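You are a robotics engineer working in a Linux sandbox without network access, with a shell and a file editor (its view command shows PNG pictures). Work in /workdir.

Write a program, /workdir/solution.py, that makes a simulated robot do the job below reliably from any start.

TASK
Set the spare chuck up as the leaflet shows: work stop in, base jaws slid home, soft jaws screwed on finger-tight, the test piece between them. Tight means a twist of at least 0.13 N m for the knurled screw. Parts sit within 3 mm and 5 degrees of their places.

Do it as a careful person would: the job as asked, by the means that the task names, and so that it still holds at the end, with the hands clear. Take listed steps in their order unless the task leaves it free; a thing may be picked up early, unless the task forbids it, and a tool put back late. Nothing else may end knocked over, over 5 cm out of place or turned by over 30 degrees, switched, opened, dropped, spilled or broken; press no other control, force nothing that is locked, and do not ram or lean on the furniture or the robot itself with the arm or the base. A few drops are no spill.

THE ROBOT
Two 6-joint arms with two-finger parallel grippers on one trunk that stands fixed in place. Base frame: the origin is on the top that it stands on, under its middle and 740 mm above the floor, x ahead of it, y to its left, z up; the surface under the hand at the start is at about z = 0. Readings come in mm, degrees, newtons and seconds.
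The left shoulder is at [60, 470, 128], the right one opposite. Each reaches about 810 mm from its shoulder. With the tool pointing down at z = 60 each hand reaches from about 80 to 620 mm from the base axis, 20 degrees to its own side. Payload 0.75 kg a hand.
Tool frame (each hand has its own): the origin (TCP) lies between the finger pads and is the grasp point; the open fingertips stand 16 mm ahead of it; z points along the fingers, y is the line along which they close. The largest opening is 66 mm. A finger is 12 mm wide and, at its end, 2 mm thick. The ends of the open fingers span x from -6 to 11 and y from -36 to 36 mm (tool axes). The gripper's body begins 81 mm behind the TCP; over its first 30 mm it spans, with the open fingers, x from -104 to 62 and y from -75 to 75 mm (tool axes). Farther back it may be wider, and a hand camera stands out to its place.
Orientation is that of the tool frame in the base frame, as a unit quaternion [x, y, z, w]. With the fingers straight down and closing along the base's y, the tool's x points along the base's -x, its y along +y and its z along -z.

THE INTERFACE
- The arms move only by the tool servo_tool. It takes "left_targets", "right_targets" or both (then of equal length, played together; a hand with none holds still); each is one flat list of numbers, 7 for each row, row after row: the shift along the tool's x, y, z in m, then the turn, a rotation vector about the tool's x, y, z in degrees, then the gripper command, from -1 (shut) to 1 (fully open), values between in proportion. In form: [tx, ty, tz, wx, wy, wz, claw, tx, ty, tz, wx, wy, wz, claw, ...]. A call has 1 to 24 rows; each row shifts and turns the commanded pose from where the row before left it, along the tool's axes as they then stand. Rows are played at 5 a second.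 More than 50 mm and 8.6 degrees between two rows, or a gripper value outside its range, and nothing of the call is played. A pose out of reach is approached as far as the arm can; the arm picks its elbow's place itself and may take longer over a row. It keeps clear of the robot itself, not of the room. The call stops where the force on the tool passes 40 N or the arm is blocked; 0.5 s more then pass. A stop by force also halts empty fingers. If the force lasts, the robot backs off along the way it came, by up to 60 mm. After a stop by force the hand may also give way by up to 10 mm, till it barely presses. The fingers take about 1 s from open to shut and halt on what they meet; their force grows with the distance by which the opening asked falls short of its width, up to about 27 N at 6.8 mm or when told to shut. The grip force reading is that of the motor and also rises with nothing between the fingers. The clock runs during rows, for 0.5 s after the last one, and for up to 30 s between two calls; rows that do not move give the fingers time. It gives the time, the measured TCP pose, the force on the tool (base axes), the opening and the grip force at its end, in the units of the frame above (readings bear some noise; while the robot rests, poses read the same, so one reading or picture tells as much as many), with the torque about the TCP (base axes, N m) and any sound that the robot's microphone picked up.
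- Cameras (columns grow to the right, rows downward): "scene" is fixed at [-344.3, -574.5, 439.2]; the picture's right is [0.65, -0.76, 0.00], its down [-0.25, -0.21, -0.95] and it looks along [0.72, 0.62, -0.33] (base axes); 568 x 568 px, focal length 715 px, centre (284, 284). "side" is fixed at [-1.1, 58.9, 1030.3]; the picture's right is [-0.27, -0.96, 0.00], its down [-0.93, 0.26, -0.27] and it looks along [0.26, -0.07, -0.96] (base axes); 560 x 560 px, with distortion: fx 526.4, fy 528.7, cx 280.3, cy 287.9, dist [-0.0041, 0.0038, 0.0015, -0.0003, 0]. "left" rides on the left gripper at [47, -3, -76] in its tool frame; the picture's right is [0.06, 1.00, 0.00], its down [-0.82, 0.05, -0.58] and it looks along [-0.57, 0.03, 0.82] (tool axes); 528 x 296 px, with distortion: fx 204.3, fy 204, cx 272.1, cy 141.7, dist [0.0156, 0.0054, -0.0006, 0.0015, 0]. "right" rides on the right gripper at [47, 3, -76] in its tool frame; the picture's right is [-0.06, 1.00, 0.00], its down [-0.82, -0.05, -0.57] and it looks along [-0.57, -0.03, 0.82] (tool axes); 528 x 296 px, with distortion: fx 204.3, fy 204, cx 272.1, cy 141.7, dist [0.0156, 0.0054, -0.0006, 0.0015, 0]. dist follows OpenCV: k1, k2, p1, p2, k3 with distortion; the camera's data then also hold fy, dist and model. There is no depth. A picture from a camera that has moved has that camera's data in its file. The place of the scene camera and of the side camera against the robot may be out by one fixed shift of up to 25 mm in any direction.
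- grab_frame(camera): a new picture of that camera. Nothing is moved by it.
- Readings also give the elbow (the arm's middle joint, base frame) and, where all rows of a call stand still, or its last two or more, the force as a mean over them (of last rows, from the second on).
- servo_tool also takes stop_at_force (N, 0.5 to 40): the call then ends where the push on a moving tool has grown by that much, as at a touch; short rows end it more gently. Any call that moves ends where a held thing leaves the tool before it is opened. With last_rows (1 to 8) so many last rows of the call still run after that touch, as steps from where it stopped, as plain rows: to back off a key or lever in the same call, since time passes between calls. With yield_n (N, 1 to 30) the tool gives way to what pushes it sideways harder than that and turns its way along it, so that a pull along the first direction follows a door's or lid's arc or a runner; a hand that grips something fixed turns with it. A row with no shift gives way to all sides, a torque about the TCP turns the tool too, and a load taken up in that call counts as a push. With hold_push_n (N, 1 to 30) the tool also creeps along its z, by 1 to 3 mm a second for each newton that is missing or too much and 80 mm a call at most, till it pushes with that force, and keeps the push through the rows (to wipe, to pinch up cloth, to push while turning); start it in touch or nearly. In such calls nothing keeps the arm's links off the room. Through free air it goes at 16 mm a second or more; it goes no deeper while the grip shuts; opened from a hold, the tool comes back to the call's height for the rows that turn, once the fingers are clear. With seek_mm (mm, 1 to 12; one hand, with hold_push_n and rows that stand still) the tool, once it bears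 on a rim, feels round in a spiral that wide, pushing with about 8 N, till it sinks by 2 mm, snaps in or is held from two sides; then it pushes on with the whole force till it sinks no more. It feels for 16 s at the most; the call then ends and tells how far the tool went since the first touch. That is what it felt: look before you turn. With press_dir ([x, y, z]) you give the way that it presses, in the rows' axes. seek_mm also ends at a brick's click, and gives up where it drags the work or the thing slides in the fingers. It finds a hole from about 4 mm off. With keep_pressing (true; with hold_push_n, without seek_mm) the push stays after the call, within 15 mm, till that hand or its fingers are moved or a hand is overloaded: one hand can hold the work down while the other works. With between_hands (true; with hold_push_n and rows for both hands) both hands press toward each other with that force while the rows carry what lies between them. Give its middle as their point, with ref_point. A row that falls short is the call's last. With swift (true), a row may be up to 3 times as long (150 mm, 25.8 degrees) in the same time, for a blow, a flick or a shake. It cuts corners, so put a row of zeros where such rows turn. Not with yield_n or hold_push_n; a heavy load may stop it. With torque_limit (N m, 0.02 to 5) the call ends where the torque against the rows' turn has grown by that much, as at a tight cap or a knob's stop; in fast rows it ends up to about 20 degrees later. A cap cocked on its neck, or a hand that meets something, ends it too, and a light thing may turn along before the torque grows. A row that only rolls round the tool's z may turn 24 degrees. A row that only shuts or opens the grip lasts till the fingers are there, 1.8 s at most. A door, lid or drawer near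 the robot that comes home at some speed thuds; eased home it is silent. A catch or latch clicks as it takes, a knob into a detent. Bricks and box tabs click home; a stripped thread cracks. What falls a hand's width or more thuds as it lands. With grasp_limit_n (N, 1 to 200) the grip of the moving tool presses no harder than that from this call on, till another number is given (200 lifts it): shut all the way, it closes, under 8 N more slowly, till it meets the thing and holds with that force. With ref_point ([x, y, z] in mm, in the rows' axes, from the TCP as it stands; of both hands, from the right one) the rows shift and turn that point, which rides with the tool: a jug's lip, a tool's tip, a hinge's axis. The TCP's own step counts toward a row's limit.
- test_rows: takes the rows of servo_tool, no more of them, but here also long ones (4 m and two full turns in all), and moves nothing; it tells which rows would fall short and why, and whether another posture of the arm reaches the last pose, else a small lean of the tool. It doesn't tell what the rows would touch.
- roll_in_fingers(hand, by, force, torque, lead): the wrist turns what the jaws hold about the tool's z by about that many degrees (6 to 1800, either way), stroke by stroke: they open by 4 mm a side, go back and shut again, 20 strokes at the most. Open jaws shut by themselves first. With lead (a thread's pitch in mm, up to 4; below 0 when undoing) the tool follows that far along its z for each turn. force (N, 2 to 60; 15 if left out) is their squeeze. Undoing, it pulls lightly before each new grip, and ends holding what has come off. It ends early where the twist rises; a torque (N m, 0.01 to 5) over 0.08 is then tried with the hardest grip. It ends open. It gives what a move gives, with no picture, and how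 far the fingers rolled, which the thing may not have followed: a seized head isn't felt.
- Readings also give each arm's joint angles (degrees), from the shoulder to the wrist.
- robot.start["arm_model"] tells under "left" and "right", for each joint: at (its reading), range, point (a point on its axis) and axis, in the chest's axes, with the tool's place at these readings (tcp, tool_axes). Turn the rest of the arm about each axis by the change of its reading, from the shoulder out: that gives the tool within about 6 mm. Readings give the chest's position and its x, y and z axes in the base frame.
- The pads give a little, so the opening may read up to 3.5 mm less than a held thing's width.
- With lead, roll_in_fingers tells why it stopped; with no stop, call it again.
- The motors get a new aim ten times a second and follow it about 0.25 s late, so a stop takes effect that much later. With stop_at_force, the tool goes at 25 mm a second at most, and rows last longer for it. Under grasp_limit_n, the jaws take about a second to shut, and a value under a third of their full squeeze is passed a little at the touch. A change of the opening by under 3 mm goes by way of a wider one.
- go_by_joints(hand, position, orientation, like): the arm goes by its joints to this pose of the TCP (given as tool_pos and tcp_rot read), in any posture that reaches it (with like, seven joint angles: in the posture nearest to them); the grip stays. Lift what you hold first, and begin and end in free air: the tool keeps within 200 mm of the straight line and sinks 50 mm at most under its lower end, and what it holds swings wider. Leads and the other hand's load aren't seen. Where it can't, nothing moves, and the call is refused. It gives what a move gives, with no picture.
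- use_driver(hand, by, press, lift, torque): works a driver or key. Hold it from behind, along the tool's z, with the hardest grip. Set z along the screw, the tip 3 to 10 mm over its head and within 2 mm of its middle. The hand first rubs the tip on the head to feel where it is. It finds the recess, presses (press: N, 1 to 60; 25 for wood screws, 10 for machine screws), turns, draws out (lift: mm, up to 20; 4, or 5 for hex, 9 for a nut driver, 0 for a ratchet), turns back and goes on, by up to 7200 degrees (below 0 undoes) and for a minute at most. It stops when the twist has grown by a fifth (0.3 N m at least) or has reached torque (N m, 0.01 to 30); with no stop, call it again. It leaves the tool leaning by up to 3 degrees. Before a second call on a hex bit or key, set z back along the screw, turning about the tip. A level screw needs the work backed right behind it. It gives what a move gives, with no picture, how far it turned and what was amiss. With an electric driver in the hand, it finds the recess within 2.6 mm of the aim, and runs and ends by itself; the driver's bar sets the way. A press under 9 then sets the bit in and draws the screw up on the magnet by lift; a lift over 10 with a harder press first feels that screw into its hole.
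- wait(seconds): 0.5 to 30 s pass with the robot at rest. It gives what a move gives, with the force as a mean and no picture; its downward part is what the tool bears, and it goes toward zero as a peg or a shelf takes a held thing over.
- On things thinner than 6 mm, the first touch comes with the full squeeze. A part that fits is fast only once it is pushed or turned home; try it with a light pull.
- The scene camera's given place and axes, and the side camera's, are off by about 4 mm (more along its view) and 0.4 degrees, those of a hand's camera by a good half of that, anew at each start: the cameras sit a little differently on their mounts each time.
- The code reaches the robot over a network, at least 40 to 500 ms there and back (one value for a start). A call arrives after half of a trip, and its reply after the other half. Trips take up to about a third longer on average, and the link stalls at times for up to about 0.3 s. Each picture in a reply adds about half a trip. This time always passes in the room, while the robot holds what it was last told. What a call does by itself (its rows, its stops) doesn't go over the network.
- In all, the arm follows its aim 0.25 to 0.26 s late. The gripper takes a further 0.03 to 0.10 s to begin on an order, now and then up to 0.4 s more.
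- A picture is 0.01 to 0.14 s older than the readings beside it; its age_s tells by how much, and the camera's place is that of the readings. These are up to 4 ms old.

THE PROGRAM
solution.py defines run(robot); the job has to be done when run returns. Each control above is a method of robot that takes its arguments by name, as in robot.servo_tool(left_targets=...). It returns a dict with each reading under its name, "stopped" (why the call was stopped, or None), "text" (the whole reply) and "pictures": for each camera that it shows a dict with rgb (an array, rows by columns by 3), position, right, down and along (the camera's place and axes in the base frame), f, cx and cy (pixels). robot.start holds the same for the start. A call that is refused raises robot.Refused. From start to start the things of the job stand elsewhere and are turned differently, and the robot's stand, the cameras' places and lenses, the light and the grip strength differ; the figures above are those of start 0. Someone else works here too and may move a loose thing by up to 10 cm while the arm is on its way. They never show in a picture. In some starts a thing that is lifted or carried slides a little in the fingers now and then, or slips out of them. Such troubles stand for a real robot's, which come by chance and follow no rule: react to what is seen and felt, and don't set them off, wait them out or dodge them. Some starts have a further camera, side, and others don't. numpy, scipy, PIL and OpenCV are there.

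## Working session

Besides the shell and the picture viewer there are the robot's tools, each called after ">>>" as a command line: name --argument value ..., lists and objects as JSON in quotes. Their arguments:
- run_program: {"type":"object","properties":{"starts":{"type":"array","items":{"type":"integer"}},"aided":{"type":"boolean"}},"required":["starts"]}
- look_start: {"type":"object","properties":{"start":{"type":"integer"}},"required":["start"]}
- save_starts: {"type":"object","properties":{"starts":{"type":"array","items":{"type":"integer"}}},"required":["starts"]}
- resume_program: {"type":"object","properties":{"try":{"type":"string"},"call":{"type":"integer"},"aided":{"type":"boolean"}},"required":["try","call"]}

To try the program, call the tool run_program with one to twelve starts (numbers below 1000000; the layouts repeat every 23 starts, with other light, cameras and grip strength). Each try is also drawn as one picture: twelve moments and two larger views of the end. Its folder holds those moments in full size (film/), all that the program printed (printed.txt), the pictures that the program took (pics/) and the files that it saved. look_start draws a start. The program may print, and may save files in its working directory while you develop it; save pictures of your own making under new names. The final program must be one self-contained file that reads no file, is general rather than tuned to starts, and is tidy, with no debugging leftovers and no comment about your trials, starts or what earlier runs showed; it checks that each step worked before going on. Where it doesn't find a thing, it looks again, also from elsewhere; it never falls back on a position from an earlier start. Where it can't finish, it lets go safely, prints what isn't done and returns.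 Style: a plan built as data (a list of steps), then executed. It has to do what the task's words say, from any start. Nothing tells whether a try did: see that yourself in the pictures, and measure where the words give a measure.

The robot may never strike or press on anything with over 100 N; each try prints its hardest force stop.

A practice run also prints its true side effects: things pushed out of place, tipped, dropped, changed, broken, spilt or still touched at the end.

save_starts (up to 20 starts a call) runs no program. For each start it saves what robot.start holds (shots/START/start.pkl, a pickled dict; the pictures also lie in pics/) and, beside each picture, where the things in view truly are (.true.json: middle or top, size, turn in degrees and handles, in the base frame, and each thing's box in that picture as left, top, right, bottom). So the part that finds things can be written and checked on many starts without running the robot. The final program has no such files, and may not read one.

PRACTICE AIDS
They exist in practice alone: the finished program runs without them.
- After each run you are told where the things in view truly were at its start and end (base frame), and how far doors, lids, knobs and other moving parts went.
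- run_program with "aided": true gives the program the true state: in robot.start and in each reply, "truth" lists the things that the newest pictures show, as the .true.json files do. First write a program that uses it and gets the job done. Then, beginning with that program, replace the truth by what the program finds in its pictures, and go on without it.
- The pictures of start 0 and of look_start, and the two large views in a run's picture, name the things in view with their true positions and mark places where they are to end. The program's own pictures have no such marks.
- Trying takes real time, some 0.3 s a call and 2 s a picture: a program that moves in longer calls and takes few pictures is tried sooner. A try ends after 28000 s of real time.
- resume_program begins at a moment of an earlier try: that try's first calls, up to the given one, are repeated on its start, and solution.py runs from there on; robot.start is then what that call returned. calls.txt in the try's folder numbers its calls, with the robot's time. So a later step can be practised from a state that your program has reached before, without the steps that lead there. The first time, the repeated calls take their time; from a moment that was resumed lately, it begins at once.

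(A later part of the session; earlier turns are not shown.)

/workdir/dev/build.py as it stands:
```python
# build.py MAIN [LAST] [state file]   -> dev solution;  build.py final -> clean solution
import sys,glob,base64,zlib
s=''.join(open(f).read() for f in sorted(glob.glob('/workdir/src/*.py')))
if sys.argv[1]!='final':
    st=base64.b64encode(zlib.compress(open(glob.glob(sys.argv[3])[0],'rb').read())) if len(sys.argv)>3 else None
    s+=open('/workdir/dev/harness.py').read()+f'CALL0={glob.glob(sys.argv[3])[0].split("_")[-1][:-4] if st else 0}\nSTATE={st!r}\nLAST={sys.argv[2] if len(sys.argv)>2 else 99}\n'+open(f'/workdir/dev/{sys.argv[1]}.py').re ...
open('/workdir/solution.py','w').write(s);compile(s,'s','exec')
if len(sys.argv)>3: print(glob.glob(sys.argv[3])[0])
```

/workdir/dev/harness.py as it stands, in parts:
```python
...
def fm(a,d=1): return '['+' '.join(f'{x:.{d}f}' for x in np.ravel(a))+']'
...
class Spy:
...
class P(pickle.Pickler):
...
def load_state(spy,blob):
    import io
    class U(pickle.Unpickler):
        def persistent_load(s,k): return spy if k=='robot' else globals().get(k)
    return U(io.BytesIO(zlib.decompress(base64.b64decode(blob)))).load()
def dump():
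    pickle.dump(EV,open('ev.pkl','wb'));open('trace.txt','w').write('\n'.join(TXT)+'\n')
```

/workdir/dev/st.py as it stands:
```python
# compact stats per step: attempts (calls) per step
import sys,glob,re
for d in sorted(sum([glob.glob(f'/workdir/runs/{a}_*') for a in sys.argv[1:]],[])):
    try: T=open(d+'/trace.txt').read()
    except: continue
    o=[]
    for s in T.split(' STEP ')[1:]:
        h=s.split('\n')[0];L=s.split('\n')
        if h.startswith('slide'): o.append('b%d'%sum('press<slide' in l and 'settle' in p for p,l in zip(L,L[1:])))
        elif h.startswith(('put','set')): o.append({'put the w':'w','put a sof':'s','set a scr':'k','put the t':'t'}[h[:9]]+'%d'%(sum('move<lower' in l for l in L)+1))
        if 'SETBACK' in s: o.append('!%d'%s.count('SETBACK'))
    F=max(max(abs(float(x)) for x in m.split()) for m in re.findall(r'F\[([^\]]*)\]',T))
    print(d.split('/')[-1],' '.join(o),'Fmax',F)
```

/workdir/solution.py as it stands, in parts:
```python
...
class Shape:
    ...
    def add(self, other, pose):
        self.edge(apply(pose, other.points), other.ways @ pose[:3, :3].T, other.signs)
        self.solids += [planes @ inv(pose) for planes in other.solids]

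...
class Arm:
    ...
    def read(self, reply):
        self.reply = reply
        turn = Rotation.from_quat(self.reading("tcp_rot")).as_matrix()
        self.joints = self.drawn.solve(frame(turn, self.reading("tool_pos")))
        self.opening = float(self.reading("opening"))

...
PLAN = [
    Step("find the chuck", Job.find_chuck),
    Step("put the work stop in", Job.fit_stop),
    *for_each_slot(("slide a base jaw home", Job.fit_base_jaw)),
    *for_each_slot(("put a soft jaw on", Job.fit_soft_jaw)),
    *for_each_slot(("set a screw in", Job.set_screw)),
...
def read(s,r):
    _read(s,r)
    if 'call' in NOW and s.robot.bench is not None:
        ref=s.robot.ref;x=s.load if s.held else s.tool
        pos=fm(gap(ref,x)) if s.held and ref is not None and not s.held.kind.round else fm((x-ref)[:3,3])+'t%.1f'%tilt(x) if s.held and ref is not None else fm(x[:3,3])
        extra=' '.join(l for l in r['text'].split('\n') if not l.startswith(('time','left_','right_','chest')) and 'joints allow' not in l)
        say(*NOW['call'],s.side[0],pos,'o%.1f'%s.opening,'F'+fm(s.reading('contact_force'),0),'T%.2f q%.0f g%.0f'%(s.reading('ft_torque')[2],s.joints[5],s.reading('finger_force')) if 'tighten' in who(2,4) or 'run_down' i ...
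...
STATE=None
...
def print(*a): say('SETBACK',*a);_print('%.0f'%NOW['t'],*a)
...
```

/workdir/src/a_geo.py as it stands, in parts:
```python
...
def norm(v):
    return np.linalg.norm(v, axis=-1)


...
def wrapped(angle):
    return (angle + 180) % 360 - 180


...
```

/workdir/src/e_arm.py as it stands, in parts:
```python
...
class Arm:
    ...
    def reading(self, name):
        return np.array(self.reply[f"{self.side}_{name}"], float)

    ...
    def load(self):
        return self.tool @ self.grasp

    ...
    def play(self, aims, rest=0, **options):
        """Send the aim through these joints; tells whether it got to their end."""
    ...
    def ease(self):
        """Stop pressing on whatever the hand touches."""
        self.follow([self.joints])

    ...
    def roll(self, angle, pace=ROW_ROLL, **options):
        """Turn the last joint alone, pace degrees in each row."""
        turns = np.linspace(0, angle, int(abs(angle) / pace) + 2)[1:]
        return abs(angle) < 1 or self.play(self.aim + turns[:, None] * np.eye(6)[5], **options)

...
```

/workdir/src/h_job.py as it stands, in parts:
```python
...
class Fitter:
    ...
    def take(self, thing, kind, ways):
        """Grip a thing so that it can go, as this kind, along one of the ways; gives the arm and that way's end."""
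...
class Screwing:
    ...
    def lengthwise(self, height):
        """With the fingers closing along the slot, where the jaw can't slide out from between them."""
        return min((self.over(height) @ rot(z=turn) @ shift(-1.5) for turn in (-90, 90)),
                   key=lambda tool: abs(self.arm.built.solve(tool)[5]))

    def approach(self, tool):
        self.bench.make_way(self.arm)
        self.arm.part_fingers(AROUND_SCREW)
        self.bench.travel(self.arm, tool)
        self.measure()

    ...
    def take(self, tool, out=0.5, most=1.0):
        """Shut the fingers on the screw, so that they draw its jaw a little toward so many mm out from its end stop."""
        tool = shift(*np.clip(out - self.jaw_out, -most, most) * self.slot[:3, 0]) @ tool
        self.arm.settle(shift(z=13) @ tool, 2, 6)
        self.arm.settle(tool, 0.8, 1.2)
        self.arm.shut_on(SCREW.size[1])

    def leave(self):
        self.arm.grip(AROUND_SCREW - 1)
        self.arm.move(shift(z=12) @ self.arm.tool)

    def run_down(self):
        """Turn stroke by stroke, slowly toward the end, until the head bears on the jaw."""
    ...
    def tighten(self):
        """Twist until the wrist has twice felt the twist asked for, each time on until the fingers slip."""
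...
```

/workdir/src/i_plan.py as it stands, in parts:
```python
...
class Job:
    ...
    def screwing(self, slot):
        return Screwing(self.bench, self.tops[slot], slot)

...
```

```bash
cd /workdir && python3 dev/st.py 031; python3 dev/build.py final && python3 - <<'EOF'
import ast,re,collections
s=open('/workdir/solution.py').read()
print(len(s.split('\n')),'lines; long:',[i+1 for i,l in enumerate(s.split('\n')) if len(l)>120])
w=collections.Counter(re.findall(r'[A-Za-z_]\w*',re.sub(r'""".*?"""|#.*?\n','',s,flags=re.S)))
t=ast.parse(s);names=set()
for n in ast.walk(t):
    if isinstance(n,(ast.FunctionDef,ast.ClassDef)): names.add(n.name)
    if isinstance(n,ast.Name) and isinstance(n.ctx,ast.Store): names.add(n.id)
    if isinstance(n,ast.Attribute) and isinstance(n.ctx,ast.Store): names.add(n.attr)
    if isinstance(n,ast.alias): names.add(n.asname or n.name)
    if isinstance(n,ast.arg): names.add(n.arg)
print('unused',[n for n in names if w[n]<2])
print([l for l in s.split('\n') if '#' in l and '-----' not in l])
EOF
head -5 solution.py; cat src/d_view.py
```

```text
031_start52 w1 b0 b0 b0 Fmax 12.0
031_start55 w1 b0 b0 b0 Fmax 11.0
031_start58 w1 b0 b0 b0 Fmax 13.0
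031_start66 w1 b0 b0 b0 Fmax 14.0
1778 lines; long: []
unused []
['# Lengths are in mm, angles in degrees, poses are 4 x 4 matrices.', "# Each has its origin in the middle of its foot. The -x end of a jaw faces the chuck's axis.", '# size: length, width and height; hold: the x at which the fingers take it, and from which z down to which;', '# twins: the turns at which it looks much alike; righted: what a toppled thing is when it has been turned back.', '           # on a side', '           # upside down; a kind without a hold is one that drops the rest of the way when it is let go', '# share: the part of the edge points that hit an edge; weakest: the same for the direction that does worst.', "FOOT = column_shape((116, 90), (40, 150))  # the room about its own foot that an arm won't take its hand into", 'STIFFNESS = np.radians([170e3, 400e3, 640e3, 90e3, 150e3, 50e3])  # N mm for each degree', "# Each sweep gives the hand's x, the ys at which it looks, and whether it looks inward (1) or outward (-1)."]
from collections import namedtuple
from contextlib import suppress
from functools import cache
from itertools import islice, product

# ---------------------------------------------------------------- pictures

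class View:
    """A picture with its lens, its colour gradients and the mask of the pixels that show the room."""

    def __init__(self, picture):
        self.focal = np.array([picture["f"], picture.get("fy", picture["f"])], float)
        self.centre = np.array([picture["cx"], picture["cy"]], float)
        self.dist = np.array(picture.get("dist", np.zeros(5)), float)
        turn = np.array([picture["right"], picture["down"], picture["along"]]).T
        self.pose = frame(Rotation.from_matrix(turn).as_matrix(), picture["position"])
        self.rgb = cv2.GaussianBlur(np.asarray(picture["rgb"], np.float32), (0, 0), 0.6)
        self.grad = gradients(self.rgb)
        self.free = np.zeros(self.rgb.shape[:2], np.uint8)
        self.free[3:-3, 3:-3] = 1

    def project(self, points):
        """Pixels of points in the camera's frame."""
        flat = np.clip(points[..., :2] / np.maximum(points[..., 2:], 1e-3), -4, 4)
        x, y = flat[..., 0], flat[..., 1]
        r = x * x + y * y
        k1, k2, p1, p2, k3 = self.dist
        swell = 1 + r * (k1 + r * (k2 + r * k3))
        return self.centre + self.focal * np.stack([x * swell + 2 * p1 * x * y + p2 * (r + 2 * x * x),
                                                    y * swell + 2 * p2 * x * y + p1 * (r + 2 * y * y)], -1)

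    def rays(self, pixels):
        """Directions, in the camera's frame, of the rays through pixels."""
        lens = np.array([[self.focal[0], 0, self.centre[0]], [0, self.focal[1], self.centre[1]], [0, 0, 1]])
        flat = cv2.undistortPoints(np.array(pixels, float).reshape(-1, 1, 2), lens, self.dist)[:, 0]
        return np.c_[flat, np.ones(len(flat))]

    def shows(self, pixels):
        return sample(self.free, pixels, cv2.INTER_NEAREST) > 0

    def mask_fingers(self, tool, opening):
        mask = np.zeros_like(self.free)
        for side in (-1, 1):
            edge = finger_points(np.vstack([FINGER_EDGE, FINGER_HUMP]), side, opening)
            back, tip, heel, inner, hump, beyond = self.project(apply(tool, edge))
            root = heel + 500 * unit(inner - heel)
            for corners in ([tip, heel, root, tip + 900 * unit(back - tip)],
                            [hump, hump + 900 * unit(beyond - hump), root]):
                cv2.fillPoly(mask, [np.rint(corners).astype(np.int32)], 1)
        self.free[cv2.dilate(mask, np.ones((7, 7), np.uint8)) > 0] = 0

    def outline(self, shape, pose, blockers=()):
        """Points, pixels, normals and signs of the edges in sight; poses are in the camera's frame."""
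        points, ways, signs = shape.seen_from(inv(pose)[:3, 3])
        spots = apply(pose, points)
        pixels = self.project(spots)
        along = self.project(spots + 0.1 * ways @ pose[:3, :3].T) - pixels
        keep = self.shows(pixels) & (spots[:, 2] > 15)
        for other, place in blockers:
            back = inv(place)
            keep[keep] = ~other.hides(apply(back, spots[keep]), back[:3, 3], 1.0)
        along = unit(along[keep])
        return points[keep], pixels[keep], np.c_[along[:, 1], -along[:, 0]], signs[keep]

    def edges_near(self, pixels, normals, signs, reach):
        """How far along its normal each pixel is from the likeliest edge, and that edge's strength."""
        steps = np.arange(-np.ceil(reach) - 0.5, np.ceil(reach) + 0.6, 0.5)
        ways = np.c_[-normals[:, 1], normals[:, 0]]
        spots = (pixels[:, None, None] + steps[:, None, None] * normals[:, None, None]
                 + np.array([-1.0, 0, 1])[:, None] * ways[:, None, None])
        gx, gy = (sample(g, spots).mean(2) for g in self.grad)
        across = gx * normals[:, :1, None] + gy * normals[:, 1:, None]
        strength = norm(across)
        before, here, after = strength[:, :-2], strength[:, 1:-1], strength[:, 2:]
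        peak = (here >= before) & (here > after) & (here > 2.5)
        peak &= here > 1.7 * norm(gx * ways[:, :1, None] + gy * ways[:, 1:, None])[:, 1:-1]
        peak &= signs[:, None] * across.sum(2)[:, 1:-1] >= 0
        merit = peak * here / (here + 15) * np.exp(-(steps[1:-1] / reach) ** 2)
        best = np.arange(len(pixels)), merit.argmax(1)
        bend = np.minimum(before[best] - 2 * here[best] + after[best], -1e-6)
        offset = steps[1:-1][best[1]] + np.clip(0.25 * (before[best] - after[best]) / bend, -0.5, 0.5)
        return offset, here[best] * peak[best]

    def fit(self, shape, prior, doubt, start=None, blockers=(), reaches=(5, 3.5, 2.5, 1.5, 1.5)):
        """Pull a shape onto the picture's edges; doubt is the covariance of the prior, in the shape's axes."""
        pose = prior if start is None else start
        stiffness = np.linalg.inv(doubt)
        for reach in reaches:
            points, pixels, normals, signs = self.outline(shape, pose, blockers)
            if len(points) < 12:
                return Fit(pose)
            offset, strength = self.edges_near(pixels, normals, signs, reach)
            found = pixels + offset[:, None] * normals
            blur = shape.bevel * self.focal[0] / apply(pose, points)[:, 2]
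            for _ in range(3):
                now = self.project(apply(pose, points))
                miss = ((found - now) * normals).sum(1)
                slope = np.stack([((self.project(apply(pose @ probe, points)) - now) * normals).sum(1)
                                  for probe in PROBES], 1) / PROBE
                weight = strength / (strength + 8) / ((0.3 * reach) ** 2 + blur ** 2 + miss ** 2) / 3
                known = slope.T @ (weight[:, None] * slope)
                pull = slope.T @ (weight * miss) + stiffness @ gap(pose, prior)
                pose = nudged(pose, np.linalg.solve(known + stiffness, pull))
        hits = (strength > 0) & (np.abs(miss) < 0.7 + blur)
        facing = (normals @ COMPASS.T) ** 4
        return Fit(pose, hits.mean(), hits.sum(), (hits @ facing / (facing.sum(0) + 2)).min(), known)

    def search(self, shape, poses, reach, blockers=(), keep=3):
        """Slide each pose over the picture by up to reach pixels; gives the best matches, the best first."""
        maps = cv2.copyMakeBorder(grain(self.grad, self.free), *[reach] * 4, cv2.BORDER_CONSTANT)
        windows = np.lib.stride_tricks.sliding_window_view(maps, (2 * reach + 1,) * 2, (0, 1))
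        matches = []
        for pose in poses:
            points, pixels, normals, _ = self.outline(shape, pose, blockers)
            if len(points) < 12:
                continue
            some = slice(None, None, 1 + len(points) // 250)
            (col, row), (nx, ny) = np.rint(pixels[some]).astype(int).T, normals[some].T
            blend = np.c_[nx * nx - ny * ny, 2 * nx * ny].astype(np.float32)
            score = np.tensordot(blend, windows[row, col], 2) / (len(col) + 10)
            down, right = np.unravel_index(score.argmax(), score.shape)
            middle = apply(pose, points.mean(0))
            moved = self.rays(self.project(middle) + (right - reach, down - reach))[0] * middle[2]
            matches.append((score.max(), shift(*(moved - middle)) @ pose))
        return [pose for _, pose in sorted(matches, key=lambda match: -match[0])[:keep]]

    def from_above(self, cells):
        """The grain of the picture as laid on a level grid of points."""
        pixels = self.project(apply(inv(self.pose), cells))
        return grain(gradients(sample(self.rgb, pixels)), self.shows(pixels))

    def spots(self, shape, turns, middle, reach):
        """The poses on a level floor at which the top edges of a shape match the picture, the best first."""
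        steps = np.arange(-reach, reach, CELL)
        cells = middle + grid(steps, steps, 0).reshape(len(steps), -1, 3)
        points, ways, _ = shape.seen_from(np.array([0, 0, 400.0]))
        levels = np.rint(points[:, 2] / 12)
        scores = np.zeros((len(turns), len(steps), len(steps)), np.float32)
        half = int(norm(points[:, :2]).max() / CELL) + 1
        for level in np.unique(levels):
            some = levels == level
            maps = self.from_above(cells + (0, 0, np.median(points[some, 2])))
            for score, turn in zip(scores, turns):
                col, row, _ = np.rint(apply(rot(z=turn), points[some]) / CELL).astype(int).T + half
                nx, ny, _ = apply(rot(z=turn + 90), ways[some]).T
                for k, blend in enumerate((nx * nx - ny * ny, 2 * nx * ny)):
                    stencil = np.zeros((2 * half + 1,) * 2, np.float32)
                    np.add.at(stencil, (row, col), blend / len(points))
                    score += cv2.filter2D(maps[..., k], -1, stencil, borderType=cv2.BORDER_CONSTANT)
        best = scores.max(0)
        peaks = np.argwhere((best == cv2.dilate(best, np.ones((13, 13)))) & (best > 0.14))
        return [shift(*cells[row, col]) @ rot(z=turns[scores[:, row, col].argmax()])
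                for row, col in sorted(peaks, key=lambda peak: -best[tuple(peak)])]


CELL = 2.0
COMPASS = np.array([rot(z=angle)[:2, 0] for angle in range(0, 180, 15)])
# share: the part of the edge points that hit an edge; weakest: the same for the direction that does worst.
Fit = namedtuple("Fit", "pose share hits weakest known", defaults=[0.0, 0, 0.0, None])
PROBE = 0.01
PROBES = [nudged(np.eye(4), step) for step in PROBE * np.eye(6)]


def best_of(fits):
    return max(fits, key=lambda fit: fit.share, default=Fit(np.eye(4)))


def sample(image, pixels, how=cv2.INTER_CUBIC):
    grid = np.asarray(pixels, np.float32).reshape(len(pixels), -1, 2)
    return cv2.remap(image, grid, None, how).reshape(pixels.shape[:-1] + image.shape[2:])


def gradients(image):
    return [cv2.Scharr(image, -1, 1 - k, k, scale=1 / 32) for k in (0, 1)]


def grain(grad, free):
    """Two maps whose blend by the doubled angle of a normal tells how well an edge there agrees with it."""
    gx, gy = grad
    maps = np.dstack([(gx * gx - gy * gy).sum(2), 2 * (gx * gy).sum(2)])
    maps *= (free / (norm(maps) + 60))[..., None]
    return cv2.GaussianBlur(maps.astype(np.float32), (0, 0), 1.2)
```

```bash
cd /workdir && sed -i 's/press<slide/press<noses_in/; s/settle<slide/settle<noses_in/' dev/st.py && python3 - <<'EOF'
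p='/workdir/src/a_geo.py';s=open(p).read()
open(p,'w').write('''"""Sets the spare chuck up as its leaflet shows: work stop, base jaws, soft jaws, screws and test piece.

Things are found by fitting their edges to the cameras' pictures. The chuck is the yardstick: each sight of it
corrects the model of the arm that saw it. The job itself is the list PLAN, at the end of the file.
"""
'''+s)
EOF
cat dev/st.py; python3 dev/build.py final; cp solution.py final_v1.py
```

```text
# compact stats per step: attempts (calls) per step
import sys,glob,re
for d in sorted(sum([glob.glob(f'/workdir/runs/{a}_*') for a in sys.argv[1:]],[])):
    try: T=open(d+'/trace.txt').read()
    except: continue
    o=[]
    for s in T.split(' STEP ')[1:]:
        h=s.split('\n')[0];L=s.split('\n')
        if h.startswith('slide'): o.append('b%d'%sum('press<noses_in' in l and 'settle' in p for p,l in zip(L,L[1:])))
        elif h.startswith(('put','set')): o.append({'put the w':'w','put a sof':'s','set a scr':'k','put the t':'t'}[h[:9]]+'%d'%(sum('move<lower' in l for l in L)+1))
        if 'SETBACK' in s: o.append('!%d'%s.count('SETBACK'))
    F=max(max(abs(float(x)) for x in m.split()) for m in re.findall(r'F\[([^\]]*)\]',T))
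    print(d.split('/')[-1],' '.join(o),'Fmax',F)
```

>>> run_program --starts '[67,68,69,70,71,72,73,74,75,76,77,78]'

```text
start 67: the program ran to its end; ended at 1057 s after 558 calls; force stops 0; side effects: none; picture: runs/032_start67/film.png
truly, at the start (base frame, mm): work stop middle [298.0, 275.0, 17.0], turned -87.0 degrees; base jaw middle [345.0, 195.0, 21.0], turned 177.0 degrees; soft jaw middle [144.0, -98.0, 15.0], turned 5.0 degrees; base jaw middle [144.0, 241.0, 21.0], turned 102.0 degrees; soft jaw middle [125.0, -178.0, 15.0], turned 5.0 degrees; base jaw middle [159.0, 348.0, 21.0], turned -172.0 degrees; soft jaw middle [264.0, -217.0, 15.0], turned 52.0 degrees; test piece middle [400.0, 355.0, 24.0], turned 115.0 degrees; knurled screw middle [347.0, -175.0, 25.0], turned -91.0 degrees; knurled screw middle [346.0, -225.0, 25.0], turned -91.0 degrees; knurled screw middle [346.0, -275.0, 25.0], turned -91.0 degrees; leaflet middle [506.0, 40.0, 133.0], turned -92.0 degrees; screw holder middle [346.0, -225.0, 12.0], turned -91.0 degrees; parts bin middle [485.0, -440.0, 63.0], turned -90.0 degrees
truly, at the end (base frame, mm): work stop middle [235.0, 51.0, 69.0], turned -87.0 degrees; base jaw middle [174.0, 50.0, 69.0], turned -180.0 degrees; soft jaw middle [177.0, 50.0, 97.0], turned -179.0 degrees; base jaw middle [266.0, 103.0, 69.0], turned 60.0 degrees; soft jaw middle [264.0, 100.0, 97.0], turned 59.0 degrees; base jaw middle [265.0, -2.0, 69.0], turned -60.0 degrees; soft jaw middle [264.0, 0.0, 97.0], turned -61.0 degrees; test piece middle [235.0, 50.0, 110.0], turned 91.0 degrees; knurled screw middle [171.0, 50.0, 97.0], turned -90.0 degrees; knurled screw middle [267.0, 105.0, 97.0], turned 107.0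 degrees; knurled screw middle [267.0, -5.0, 97.0], turned 48.0 degrees; screw holder middle [346.0, -226.0, 12.0], turned -91.0 degrees; parts bin middle [485.0, -440.0, 63.0], turned -90.0 degrees; g clamp middle [545.0, 490.0, 13.0], turned -80.0 degrees
The chuck is set up.

start 68: the program ran to its end; ended at 1221 s after 633 calls; force stops 0; side effects: none; picture: runs/032_start68/film.png
truly, at the start (base frame, mm): work stop middle [434.0, 222.0, 17.0], turned -33.0 degrees; base jaw middle [210.0, 142.0, 21.0], turned -116.0 degrees; soft jaw middle [177.0, 4.0, 15.0], turned 111.0 degrees; base jaw middle [335.0, 290.0, 21.0], turned -179.0 degrees; soft jaw middle [202.0, -119.0, 15.0], turned 107.0 degrees; base jaw middle [209.0, 354.0, 21.0], turned 164.0 degrees; soft jaw middle [291.0, -144.0, 15.0], turned -18.0 degrees; test piece middle [478.0, 361.0, 24.0], turned -118.0 degrees; knurled screw middle [414.0, -162.0, 25.0], turned -80.0 degrees; knurled screw middle [423.0, -211.0, 25.0], turned -80.0 degrees; knurled screw middle [432.0, -261.0, 25.0], turned -80.0 degrees; screw holder middle [423.0, -211.0, 12.0], turned -80.0 degrees; leaflet middle [608.0, 55.0, 133.0], turned -93.0 degrees; parts bin middle [585.0, -440.0, 63.0], turned -90.0 degrees
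truly, at the end (base frame, mm): work stop middle [335.0, 50.0, 69.0], turned -33.0 degrees; base jaw middle [275.0, 50.0, 69.0], turned -180.0 degrees; soft jaw middle [277.0, 50.0, 97.0], turned -180.0 degrees; base jaw middle [365.0, 103.0, 69.0], turned 59.0 degrees; soft jaw middle [364.0, 0.0, 97.0], turned -61.0 degrees; base jaw middle [365.0, -2.0, 69.0], turned -61.0 degrees; soft jaw middle [364.0, 101.0, 97.0], turned 59.0 degrees; test piece middle [335.0, 50.0, 110.0], turned -158.0 degrees; knurled screw middle [272.0, 50.0, 97.0], turned -180.0 degrees; knurled screw middle [367.0, 105.0, 97.0], turned -148.0 degrees; knurled screw middle [367.0, -5.0, 97.0], turned -150.0 degrees; screw holder middle [423.0, -212.0, 12.0], turned -80.0 degrees; parts bin middle [585.0, -440.0, 63.0], turned -90.0 degrees; g clamp middle [645.0, 490.0, 13.0], turned -80.0 degrees
run the screw down (slot 3): the fingers didn't shut on the part
put the test piece between the jaws: the test piece doesn't sit in its place
The chuck is set up.

start 69: the program ran to its end; ended at 971 s after 519 calls; force stops 0; side effects: none; picture: runs/032_start69/film.png
truly, at the start (base frame, mm): work stop middle [418.0, 185.0, 17.0], turned -116.0 degrees; base jaw middle [218.0, 205.0, 21.0], turned -159.0 degrees; soft jaw middle [186.0, -137.0, 15.0], turned -27.0 degrees; base jaw middle [217.0, 273.0, 21.0], turned 140.0 degrees; soft jaw middle [282.0, -127.0, 15.0], turned -6.0 degrees; base jaw middle [330.0, 320.0, 21.0], turned 170.0 degrees; soft jaw middle [252.0, -280.0, 15.0], turned -1.0 degrees; test piece middle [361.0, 384.0, 24.0], turned -95.0 degrees; knurled screw middle [377.0, -195.0, 25.0], turned -93.0 degrees; knurled screw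 middle [374.0, -245.0, 25.0], turned -93.0 degrees; knurled screw middle [372.0, -294.0, 25.0], turned -93.0 degrees; screw holder middle [374.0, -245.0, 12.0], turned -93.0 degrees; g clamp middle [595.0, 490.0, 13.0], turned -80.0 degrees; parts bin middle [535.0, -440.0, 63.0], turned -90.0 degrees; leaflet middle [570.0, 34.0, 133.0], turned -90.0 degrees
truly, at the end (base frame, mm): work stop middle [284.0, 50.0, 69.0], turned -113.0 degrees; base jaw middle [225.0, 50.0, 69.0], turned 179.0 degrees; soft jaw middle [314.0, 100.0, 97.0], turned 58.0 degrees; base jaw middle [316.0, 103.0, 69.0], turned 59.0 degrees; soft jaw middle [227.0, 50.0, 97.0], turned 179.0 degrees; base jaw middle [315.0, -3.0, 69.0], turned -61.0 degrees; soft jaw middle [314.0, -1.0, 97.0], turned -61.0 degrees; test piece middle [285.0, 50.0, 110.0], turned -129.0 degrees; knurled screw middle [222.0, 50.0, 97.0], turned 93.0 degrees; knurled screw middle [317.0, 105.0, 97.0], turned 160.0 degrees; knurled screw middle [317.0, -5.0, 97.0], turned 31.0 degrees; screw holder middle [374.0, -245.0, 12.0], turned -93.0 degrees; parts bin middle [535.0, -440.0, 63.0], turned -90.0 degrees; g clamp middle [595.0, 490.0, 13.0], turned -80.0 degrees
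The chuck is set up.

start 70: the program ran to its end; ended at 1139 s after 544 calls; force stops 0; side effects: none; picture: runs/032_start70/film.png
truly, at the start (base frame, mm): work stop middle [271.0, 212.0, 17.0], turned -116.0 degrees; base jaw middle [171.0, 241.0, 21.0], turned 176.0 degrees; soft jaw middle [120.0, -106.0, 15.0], turned -88.0 degrees; base jaw middle [67.0, 229.0, 21.0], turned 150.0 degrees; soft jaw middle [177.0, -178.0, 15.0], turned -5.0 degrees; base jaw middle [139.0, 313.0, 21.0], turned 2.0 degrees; soft jaw middle [197.0, -302.0, 15.0], turned -87.0 degrees; test piece middle [319.0, 350.0, 24.0], turned -88.0 degrees; knurled screw middle [252.0, -105.0, 25.0], turned -87.0 degrees; knurled screw middle [254.0, -155.0, 25.0], turned -87.0 degrees; knurled screw middle [256.0, -204.0, 25.0], turned -87.0 degrees; parts bin middle [435.0, -440.0, 63.0], turned -90.0 degrees; g clamp middle [495.0, 490.0, 13.0], turned -80.0 degrees; screw holder middle [254.0, -155.0, 12.0], turned -87.0 degrees
truly, at the end (base frame, mm): work stop middle [185.0, 50.0, 69.0], turned -121.0 degrees; base jaw middle [123.0, 50.0, 69.0], turned -180.0 degrees; soft jaw middle [126.0, 50.0, 97.0], turned -180.0 degrees; base jaw middle [215.0, 102.0, 69.0], turned 59.0 degrees; soft jaw middle [214.0, 100.0, 97.0], turned 59.0 degrees; base jaw middle [215.0, -2.0, 69.0], turned -61.0 degrees; soft jaw middle [214.0, 0.0, 97.0], turned -61.0 degrees; test piece middle [184.0, 50.0, 110.0], turned -112.0 degrees; knurled screw middle [120.0, 50.0, 97.0], turned -73.0 degrees; knurled screw middle [217.0, 105.0, 97.0], turned 168.0 degrees; knurled screw middle [217.0, -5.0, 97.0], turned 47.0 degrees; parts bin middle [435.0, -440.0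, 63.0], turned -90.0 degrees; g clamp middle [495.0, 490.0, 13.0], turned -80.0 degrees; screw holder middle [254.0, -155.0, 12.0], turned -87.0 degrees; leaflet middle [446.0, 35.0, 133.0], turned -85.0 degrees
The chuck is set up.

start 71: the program ran to its end; ended at 869 s after 513 calls; force stops 0; side effects: none; picture: runs/032_start71/film.png
truly, at the start (base frame, mm): work stop middle [425.0, 243.0, 17.0], turned -91.0 degrees; base jaw middle [227.0, 250.0, 21.0], turned 30.0 degrees; soft jaw middle [212.0, -62.0, 15.0], turned -1.0 degrees; base jaw middle [313.0, 259.0, 21.0], turned 178.0 degrees; soft jaw middle [307.0, -137.0, 15.0], turned -4.0 degrees; base jaw middle [297.0, 310.0, 21.0], turned 178.0 degrees; soft jaw middle [295.0, -203.0, 15.0], turned 8.0 degrees; test piece middle [363.0, 436.0, 24.0], turned -81.0 degrees; knurled screw middle [434.0, -87.0, 25.0], turned -92.0 degrees; knurled screw middle [432.0, -136.0, 25.0], turned -92.0 degrees; knurled screw middle [430.0, -186.0, 25.0], turned -92.0 degrees; screw holder middle [432.0, -136.0, 12.0], turned -92.0 degrees; leaflet middle [569.0, 108.0, 133.0], turned -90.0 degrees; parts bin middle [535.0, -390.0, 63.0], turned -90.0 degrees
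truly, at the end (base frame, mm): work stop middle [285.0, 101.0, 69.0], turned -120.0 degrees; base jaw middle [224.0, 100.0, 69.0], turned -180.0 degrees; soft jaw middle [227.0, 101.0, 97.0], turned -180.0 degrees; base jaw middle [315.0, 152.0, 69.0], turned 59.0 degrees; soft jaw middle [314.0, 150.0, 97.0], turned 59.0 degrees; base jaw middle [315.0, 48.0, 69.0], turned -60.0 degrees; soft jaw middle [314.0, 50.0, 97.0], turned -61.0 degrees; test piece middle [285.0, 100.0, 110.0], turned -125.0 degrees; knurled screw middle [221.0, 100.0, 97.0], turned 164.0 degrees; knurled screw middle [317.0, 155.0, 97.0], turned 170.0 degrees; knurled screw middle [316.0, 45.0, 97.0], turned -162.0 degrees; parts bin middle [535.0, -390.0, 63.0], turned -90.0 degrees; screw holder middle [432.0, -136.0, 12.0], turned -92.0 degrees; g clamp middle [595.0, 540.0, 13.0], turned -80.0 degrees; leaflet middle [569.0, 108.0, 133.0], turned -90.0 degrees
put the work stop in: the work stop isn't where it was
The chuck is set up.

start 72: the program ran to its end; ended at 910 s after 511 calls; force stops 0; side effects: none; picture: runs/032_start72/film.png
truly, at the start (base frame, mm): work stop middle [363.0, 277.0, 17.0], turned 25.0 degrees; base jaw middle [334.0, 206.0, 21.0], turned -14.0 degrees; soft jaw middle [266.0, -105.0, 15.0], turned -13.0 degrees; base jaw middle [161.0, 196.0, 21.0], turned 179.0 degrees; soft jaw middle [162.0, -99.0, 15.0], turned 25.0 degrees; base jaw middle [262.0, 310.0, 21.0], turned 167.0 degrees; soft jaw middle [218.0, -284.0, 15.0], turned 114.0 degrees; test piece middle [270.0, 407.0, 24.0], turned -79.0 degrees; knurled screw middle [410.0, -172.0, 25.0], turned -109.0 degrees; knurled screw middle [394.0, -219.0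, 25.0], turned -109.0 degrees; knurled screw middle [377.0, -266.0, 25.0], turned -109.0 degrees; screw holder middle [394.0, -219.0, 12.0], turned -109.0 degrees; leaflet middle [566.0, -5.0, 133.0], turned -89.0 degrees; parts bin middle [535.0, -440.0, 63.0], turned -90.0 degrees
truly, at the end (base frame, mm): work stop middle [285.0, 50.0, 69.0], turned 0.0 degrees; base jaw middle [224.0, 50.0, 69.0], turned 180.0 degrees; soft jaw middle [227.0, 50.0, 97.0], turned 180.0 degrees; base jaw middle [316.0, 103.0, 69.0], turned 59.0 degrees; soft jaw middle [314.0, 101.0, 97.0], turned 59.0 degrees; base jaw middle [315.0, -2.0, 69.0], turned -61.0 degrees; soft jaw middle [314.0, 0.0, 97.0], turned -61.0 degrees; test piece middle [285.0, 51.0, 110.0], turned -117.0 degrees; knurled screw middle [221.0, 50.0, 97.0], turned 77.0 degrees; knurled screw middle [317.0, 105.0, 97.0], turned 136.0 degrees; knurled screw middle [317.0, -5.0, 97.0], turned 31.0 degrees; screw holder middle [391.0, -223.0, 12.0], turned -110.0 degrees; parts bin middle [535.0, -440.0, 63.0], turned -90.0 degrees; g clamp middle [595.0, 490.0, 13.0], turned -80.0 degrees
The chuck is set up.

start 73: the program ran to its end; ended at 951 s after 567 calls; force stops 0; side effects: none; picture: runs/032_start73/film.png
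truly, at the start (base frame, mm): work stop middle [451.0, 185.0, 17.0], turned -104.0 degrees; base jaw middle [360.0, 175.0, 21.0], turned 176.0 degrees; soft jaw middle [251.0, -169.0, 15.0], turned 7.0 degrees; base jaw middle [222.0, 257.0, 21.0], turned -53.0 degrees; soft jaw middle [222.0, -254.0, 15.0], turned 12.0 degrees; base jaw middle [342.0, 312.0, 21.0], turned -82.0 degrees; soft jaw middle [308.0, -290.0, 15.0], turned 27.0 degrees; test piece middle [412.0, 269.0, 24.0], turned -64.0 degrees; knurled screw middle [458.0, -152.0, 25.0], turned -117.0 degrees; knurled screw middle [436.0, -196.0, 25.0], turned -117.0 degrees; knurled screw middle [413.0, -241.0, 25.0], turned -117.0 degrees; screw holder middle [436.0, -196.0, 12.0], turned -117.0 degrees; leaflet middle [610.0, -5.0, 133.0], turned -93.0 degrees; parts bin middle [585.0, -490.0, 63.0], turned -90.0 degrees
truly, at the end (base frame, mm): work stop middle [335.0, 0.0, 69.0], turned -119.0 degrees; base jaw middle [275.0, 0.0, 69.0], turned 180.0 degrees; soft jaw middle [277.0, 1.0, 97.0], turned 180.0 degrees; base jaw middle [366.0, 53.0, 69.0], turned 59.0 degrees; soft jaw middle [364.0, 51.0, 97.0], turned 58.0 degrees; base jaw middle [365.0, -52.0, 69.0], turned -59.0 degrees; soft jaw middle [364.0, -50.0, 97.0], turned -59.0 degrees; test piece middle [335.0, 1.0, 110.0], turned -94.0 degrees; knurled screw middle [272.0, 0.0, 97.0], turned -135.0 degrees; knurled screw middle [367.0, 56.0, 97.0], turned 144.0 degrees; knurled screw middle [367.0, -55.0, 97.0], turned 29.0 degrees; screw holder middle [436.0, -196.0, 12.0], turned -117.0 degrees; parts bin middle [585.0, -490.0, 63.0], turned -90.0 degrees; g clamp middle [645.0, 440.0, 13.0], turned -80.0 degrees
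The chuck is set up.

start 74: the program ran to its end; ended at 910 s after 533 calls; force stops 0; side effects: none; picture: runs/032_start74/film.png
truly, at the start (base frame, mm): work stop middle [364.0, 206.0, 17.0], turned 93.0 degrees; base jaw middle [189.0, 169.0, 21.0], turned 25.0 degrees; soft jaw middle [149.0, -158.0, 15.0], turned -3.0 degrees; base jaw middle [290.0, 200.0, 21.0], turned -161.0 degrees; soft jaw middle [165.0, -219.0, 15.0], turned -11.0 degrees; base jaw middle [296.0, 322.0, 21.0], turned 52.0 degrees; soft jaw middle [314.0, -321.0, 15.0], turned -147.0 degrees; test piece middle [386.0, 317.0, 24.0], turned -80.0 degrees; knurled screw middle [329.0, -150.0, 25.0], turned -67.0 degrees; knurled screw middle [349.0, -196.0, 25.0], turned -67.0 degrees; knurled screw middle [369.0, -242.0, 25.0], turned -67.0 degrees; parts bin middle [485.0, -490.0, 63.0], turned -90.0 degrees; g clamp middle [545.0, 440.0, 13.0], turned -80.0 degrees; screw holder middle [349.0, -196.0, 12.0], turned -67.0 degrees
truly, at the end (base frame, mm): work stop middle [235.0, 1.0, 69.0], turned 94.0 degrees; base jaw middle [174.0, 0.0, 69.0], turned 180.0 degrees; soft jaw middle [177.0, 0.0, 97.0], turned 180.0 degrees; base jaw middle [265.0, 53.0, 69.0], turned 59.0 degrees; soft jaw middle [264.0, 51.0, 97.0], turned 59.0 degrees; base jaw middle [265.0, -52.0, 69.0], turned -61.0 degrees; soft jaw middle [264.0, -50.0, 97.0], turned -61.0 degrees; test piece middle [234.0, 0.0, 110.0], turned -112.0 degrees; knurled screw middle [171.0, 0.0, 97.0], turned 150.0 degrees; knurled screw middle [267.0, 55.0, 97.0], turned -179.0 degrees; knurled screw middle [267.0, -55.0, 97.0], turned 63.0 degrees; parts bin middle [485.0, -490.0, 63.0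], turned -90.0 degrees; screw holder middle [347.0, -197.0, 12.0], turned -65.0 degrees; g clamp middle [545.0, 440.0, 13.0], turned -80.0 degrees
The chuck is set up.

start 75: the program ran to its end; ended at 1080 s after 562 calls; force stops 0; side effects: none; picture: runs/032_start75/film.png
truly, at the start (base frame, mm): work stop middle [267.0, 248.0, 17.0], turned -86.0 degrees; base jaw middle [157.0, 277.0, 21.0], turned -162.0 degrees; soft jaw middle [95.0, -45.0, 15.0], turned 142.0 degrees; base jaw middle [65.0, 261.0, 21.0], turned -151.0 degrees; soft jaw middle [195.0, -65.0, 15.0], turned -53.0 degrees; base jaw middle [207.0, 384.0, 21.0], turned 176.0 degrees; soft jaw middle [158.0, -199.0, 15.0], turned -13.0 degrees; test piece middle [292.0, 367.0, 24.0], turned -114.0 degrees; knurled screw middle [300.0, -111.0, 25.0], turned -83.0 degrees; knurled screw middle [306.0, -160.0, 25.0], turned -83.0 degrees; knurled screw middle [312.0, -210.0, 25.0], turned -83.0 degrees; leaflet middle [464.0, 90.0, 133.0], turned -90.0 degrees; screw holder middle [306.0, -160.0, 12.0], turned -83.0 degrees; parts bin middle [435.0, -390.0, 63.0], turned -90.0 degrees
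truly, at the end (base frame, mm): work stop middle [185.0, 100.0, 69.0], turned -88.0 degrees; base jaw middle [216.0, 153.0, 69.0], turned 60.0 degrees; soft jaw middle [214.0, 150.0, 97.0], turned 59.0 degrees; base jaw middle [124.0, 100.0, 69.0], turned 179.0 degrees; soft jaw middle [126.0, 100.0, 97.0], turned -180.0 degrees; base jaw middle [215.0, 48.0, 69.0], turned -60.0 degrees; soft jaw middle [214.0, 50.0, 97.0], turned -60.0 degrees; test piece middle [184.0, 101.0, 110.0], turned -141.0 degrees; knurled screw middle [121.0, 100.0, 97.0], turned 138.0 degrees; knurled screw middle [217.0, 155.0, 97.0], turned -163.0 degrees; knurled screw middle [217.0, 45.0, 97.0], turned 34.0 degrees; parts bin middle [435.0, -390.0, 63.0], turned -90.0 degrees; screw holder middle [305.0, -161.0, 12.0], turned -83.0 degrees; g clamp middle [495.0, 540.0, 13.0], turned -80.0 degrees; leaflet middle [464.0, 90.0, 133.0], turned -90.0 degrees
slide a base jaw home (slot 1): the base jaw has slipped from the fingers
The chuck is set up.

start 76: the program ran to its end; ended at 1037 s after 548 calls; force stops 0; side effects: none; picture: runs/032_start76/film.png
truly, at the start (base frame, mm): work stop middle [411.0, 146.0, 17.0], turned -127.0 degrees; base jaw middle [299.0, 159.0, 21.0], turned 164.0 degrees; soft jaw middle [279.0, -169.0, 15.0], turned -65.0 degrees; base jaw middle [148.0, 221.0, 21.0], turned -144.0 degrees; soft jaw middle [168.0, -152.0, 15.0], turned -15.0 degrees; base jaw middle [340.0, 238.0, 21.0], turned 38.0 degrees; soft jaw middle [206.0, -290.0, 15.0], turned -18.0 degrees; test piece middle [433.0, 324.0, 24.0], turned -100.0 degrees; knurled screw middle [386.0, -160.0, 25.0], turned -81.0 degrees; knurled screw middle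 [394.0, -209.0, 25.0], turned -81.0 degrees; knurled screw middle [401.0, -259.0, 25.0], turned -81.0 degrees; leaflet middle [569.0, 0.0, 133.0], turned -90.0 degrees; screw holder middle [394.0, -209.0, 12.0], turned -81.0 degrees; parts bin middle [535.0, -490.0, 63.0], turned -90.0 degrees
truly, at the end (base frame, mm): work stop middle [285.0, 0.0, 69.0], turned -132.0 degrees; base jaw middle [223.0, 0.0, 69.0], turned 180.0 degrees; soft jaw middle [226.0, 0.0, 97.0], turned 180.0 degrees; base jaw middle [315.0, -52.0, 69.0], turned -60.0 degrees; soft jaw middle [314.0, 50.0, 97.0], turned 59.0 degrees; base jaw middle [315.0, 52.0, 69.0], turned 59.0 degrees; soft jaw middle [314.0, -50.0, 97.0], turned -60.0 degrees; test piece middle [284.0, 0.0, 110.0], turned -125.0 degrees; knurled screw middle [220.0, 0.0, 97.0], turned 1.0 degrees; knurled screw middle [317.0, 55.0, 97.0], turned 149.0 degrees; knurled screw middle [317.0, -55.0, 97.0], turned 61.0 degrees; screw holder middle [394.0, -209.0, 12.0], turned -81.0 degrees; parts bin middle [535.0, -490.0, 63.0], turned -90.0 degrees; g clamp middle [595.0, 440.0, 13.0], turned -80.0 degrees
The chuck is set up.

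start 77: the program ran to its end; ended at 992 s after 523 calls; force stops 0; side effects: none; picture: runs/032_start77/film.png
truly, at the start (base frame, mm): work stop middle [442.0, 285.0, 17.0], turned -98.0 degrees; base jaw middle [247.0, 270.0, 21.0], turned 164.0 degrees; soft jaw middle [241.0, -76.0, 15.0], turned 7.0 degrees; base jaw middle [335.0, 316.0, 21.0], turned -151.0 degrees; soft jaw middle [351.0, -67.0, 15.0], turned -33.0 degrees; base jaw middle [241.0, 429.0, 21.0], turned 172.0 degrees; soft jaw middle [279.0, -157.0, 15.0], turned -25.0 degrees; test piece middle [455.0, 400.0, 24.0], turned -66.0 degrees; knurled screw middle [426.0, -142.0, 25.0], turned -82.0 degrees; knurled screw middle [433.0, -192.0, 25.0], turned -82.0 degrees; knurled screw middle [439.0, -241.0, 25.0], turned -82.0 degrees; screw holder middle [433.0, -192.0, 12.0], turned -82.0 degrees; leaflet middle [595.0, 77.0, 133.0], turned -86.0 degrees; parts bin middle [585.0, -390.0, 63.0], turned -90.0 degrees
truly, at the end (base frame, mm): work stop middle [335.0, 100.0, 69.0], turned -91.0 degrees; base jaw middle [273.0, 100.0, 69.0], turned -180.0 degrees; soft jaw middle [364.0, 150.0, 97.0], turned 59.0 degrees; base jaw middle [365.0, 153.0, 69.0], turned 59.0 degrees; soft jaw middle [276.0, 101.0, 97.0], turned -180.0 degrees; base jaw middle [365.0, 48.0, 69.0], turned -61.0 degrees; soft jaw middle [364.0, 50.0, 97.0], turned -60.0 degrees; test piece middle [334.0, 100.0, 110.0], turned -109.0 degrees; knurled screw middle [270.0, 100.0, 97.0], turned -165.0 degrees; knurled screw middle [367.0, 155.0, 97.0], turned -151.0 degrees; knurled screw middle [366.0, 45.0, 97.0], turned -151.0 degrees; screw holder middle [432.0, -192.0, 12.0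], turned -83.0 degrees; parts bin middle [585.0, -390.0, 63.0], turned -90.0 degrees
The chuck is set up.

start 78: the program ran to its end; ended at 1039 s after 525 calls; force stops 0; side effects: none; picture: runs/032_start78/film.png
truly, at the start (base frame, mm): work stop middle [316.0, 112.0, 17.0], turned -83.0 degrees; base jaw middle [80.0, 88.0, 21.0], turned -169.0 degrees; soft jaw middle [73.0, -219.0, 15.0], turned -15.0 degrees; base jaw middle [233.0, 170.0, 21.0], turned 177.0 degrees; soft jaw middle [185.0, -233.0, 15.0], turned 130.0 degrees; base jaw middle [209.0, 222.0, 21.0], turned -175.0 degrees; soft jaw middle [142.0, -314.0, 15.0], turned 27.0 degrees; test piece middle [339.0, 289.0, 24.0], turned 112.0 degrees; knurled screw middle [300.0, -270.0, 25.0], turned -100.0 degrees; knurled screw middle [291.0, -319.0, 25.0], turned -100.0 degrees; knurled screw middle [282.0, -368.0, 25.0], turned -100.0 degrees; screw holder middle [291.0, -319.0, 12.0], turned -100.0 degrees; g clamp middle [495.0, 390.0, 13.0], turned -80.0 degrees; parts bin middle [435.0, -540.0, 63.0], turned -90.0 degrees
truly, at the end (base frame, mm): work stop middle [185.0, -50.0, 69.0], turned -78.0 degrees; base jaw middle [124.0, -50.0, 69.0], turned 180.0 degrees; soft jaw middle [214.0, 0.0, 97.0], turned 59.0 degrees; base jaw middle [215.0, 2.0, 69.0], turned 60.0 degrees; soft jaw middle [126.0, -50.0, 97.0], turned 179.0 degrees; base jaw middle [216.0, -103.0, 69.0], turned -60.0 degrees; soft jaw middle [214.0, -100.0, 97.0], turned -60.0 degrees; test piece middle [184.0, -50.0, 110.0], turned 26.0 degrees; knurled screw middle [121.0, -50.0, 97.0], turned -120.0 degrees; knurled screw middle [217.0, 5.0, 97.0], turned 165.0 degrees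; knurled screw middle [217.0, -105.0, 97.0], turned 29.0 degrees; screw holder middle [291.0, -319.0, 12.0], turned -100.0 degrees; parts bin middle [435.0, -540.0, 63.0], turned -90.0 degrees; g clamp middle [495.0, 390.0, 13.0], turned -80.0 degrees; leaflet middle [461.0, -42.0, 133.0], turned -89.0 degrees
The chuck is set up.
```

```bash
cd /workdir; cat > dev/q19.py <<'EOF'
import pickle,glob,re,numpy as np
for d in sorted(glob.glob('runs/020_*')+glob.glob('runs/026_*')+glob.glob('runs/029_*')+glob.glob('runs/030_*')):
    T=open(d+'/trace.txt').read();P={e[1]:e[4] for e in pickle.load(open(d+'/ev.pkl','rb')) if e[0]=='pic'}
    c=[t['centre'] for v in P.values() for t in v or [] if t['name']=='parts bin'][0];c=np.array([c[0]-250,c[1]+490])
    out=[];g=[];slip=[];free=[];n=0
    for s in T.split(' STEP ')[1:]:
        if s.startswith('run the'): free+=[float(x) for x in re.findall(r'roll<run_down.* o1[5-8].* T([-0-9.]+) q\S+ g\d+ *$',s,flags=re.M)]
        if s.startswith('tighten'):
            k=int(s.split('slot ')[1][0])-1;a=np.radians((180,60,-60)[k]);p=c+64*np.array([np.cos(a),np.sin(a)])
            pics=sorted({int(x) for x in re.findall(r'pic (\d+)',s)});pics+=[pics[-1]+1]
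            y=[t['yaw'] for i in pics for t in P.get(i) or [] if t['name']=='knurled screw' and np.linalg.norm(t['centre'][:2]-p)<9]
            out.append('/'.join('%.0f'%((a-b+180)%360-180) for a,b in zip(y,y[1:])))
            m=re.findall(r'roll<tighten.* T([-0-9.]+) q\S+ g(\d+)',s);g+=[int(x[1]) for x in m];slip+=[float(x[0]) for x in m[1::2]];n+=len(m)//2
    if g: print(d[5:].replace('_start','s'),'g%d'%np.median(g),'strokes',n,'slip %.3f free %.3f'%(np.mean(slip),np.mean(free)),*out)
EOF
python3 dev/q19.py | sort -k2,2 | awk 'NR<=16 || NR%4==0'
```

```text
030s58 g22 strokes 6 slip 0.112 free 0.023 3/1 4/1 5/1
020s9 g23 strokes 6 slip 0.168 free 0.021 5/1 2/1 3/1
026s38 g23 strokes 6 slip 0.148 free 0.039 2/1 6/0 9/1
020s2 g24 strokes 6 slip 0.123 free 0.016 3/1 3/1 3/0
020s22 g24 strokes 6 slip 0.108 free 0.014 4/1 3/1 3/1
026s28 g24 strokes 7 slip 0.123 free 0.020 3/1/1 4/1 4/1
026s33 g24 strokes 6 slip 0.135 free 0.031 3/1 3/1 2/1
030s60 g25 strokes 6 slip 0.142 free 0.023 4/0 3/1 5/1
030s63 g25 strokes 6 slip 0.113 free 0.027 2/1 3/0 3/1
030s66 g25 strokes 6 slip 0.153 free 0.027 7/1 3/1 6/1
029s49 g26 strokes 6 slip 0.148 free 0.019 3/1 2/1 9/1
029s48 g27 strokes 6 slip 0.122 free 0.014 3/0 2/1 3/1
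029s52 g27 strokes 6 slip 0.138 free 0.017 3/0 8/0 3/1
030s57 g27 strokes 8 slip 0.110 free 0.031 2/0/2 2/1/1 4/1
026s30 g31 strokes 6 slip 0.185 free 0.032 2/2 10/1 5/1
026s37 g32 strokes 6 slip 0.143 free 0.020 13/1 2/1 7/1
020s13 g33 strokes 6 slip 0.138 free 0.015 3/0 16/1 3/0
026s35 g33 strokes 6 slip 0.228 free 0.017 5/1 12/1 10/1
029s46 g33 strokes 6 slip 0.137 free 0.025 6/2 5/0 7/1
029s54 g33 strokes 6 slip 0.167 free 0.016 2/1 3/1 3/1
030s61 g33 strokes 6 slip 0.202 free 0.017 5/0 6/1 2/1
numpy/_core/fromnumeric.py:3860: RuntimeWarning: Mean of empty slice.
  return _methods._mean(a, axis=axis, dtype=dtype,
numpy/_core/_methods.py:144: RuntimeWarning: invalid value encountered in scalar divide
  ret = ret.dtype.type(ret / rcount)
```

```bash
cd /workdir
cat > dev/m9.py <<'EOF'
def run(robot):
    spy=Spy(robot);job,first=load_state(spy,STATE);spy.bench=job.bench
    S=job.screwing(PLAN[first].arguments[0]);arm=S.arm;R=[]
    def yaw():
        r=robot.grab_frame(camera=arm.side);p=arm.reading('tool_pos')
        c=[t for t in r['truth'] if t['name']=='knurled screw']
        return min(c,key=lambda t:norm(t['centre'][:2]-p[:2]))['yaw'] if c else np.nan
    T=lambda:arm.reading('ft_torque')[2]
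    try:
        S.approach(S.lengthwise(12));y0=yaw();print('y0',y0)
        print('rest',fm([(arm.play([arm.aim],rest=4),T())[1] for _ in range(6)],2))
        print('free+',fm([(arm.roll(2),T())[1] for _ in range(12)],2));print('free-',fm([(arm.roll(-2),T())[1] for _ in range(12)],2))
        S.take(S.lengthwise(-1));arm.ease();arm.roll(-60,6);print('undone',wrapped(yaw()-y0),T())
        for k in range(50):
            arm.roll(2);t=T();y=wrapped(yaw()-y0);arm.play([arm.aim],rest=4);R.append((arm.joints[5],y,t,T()))
        S.leave();print('end',wrapped(yaw()-y0))
        print(' | '.join('%.0f %.0f %.2f %.2f'%r for r in R))
    except Exception: print(traceback.format_exc()[-350:])
    finally: dump()
EOF
python3 dev/build.py m9 99 'runs/030_start58/state_12_*'
```

```text
runs/030_start58/state_12_336.bin
```

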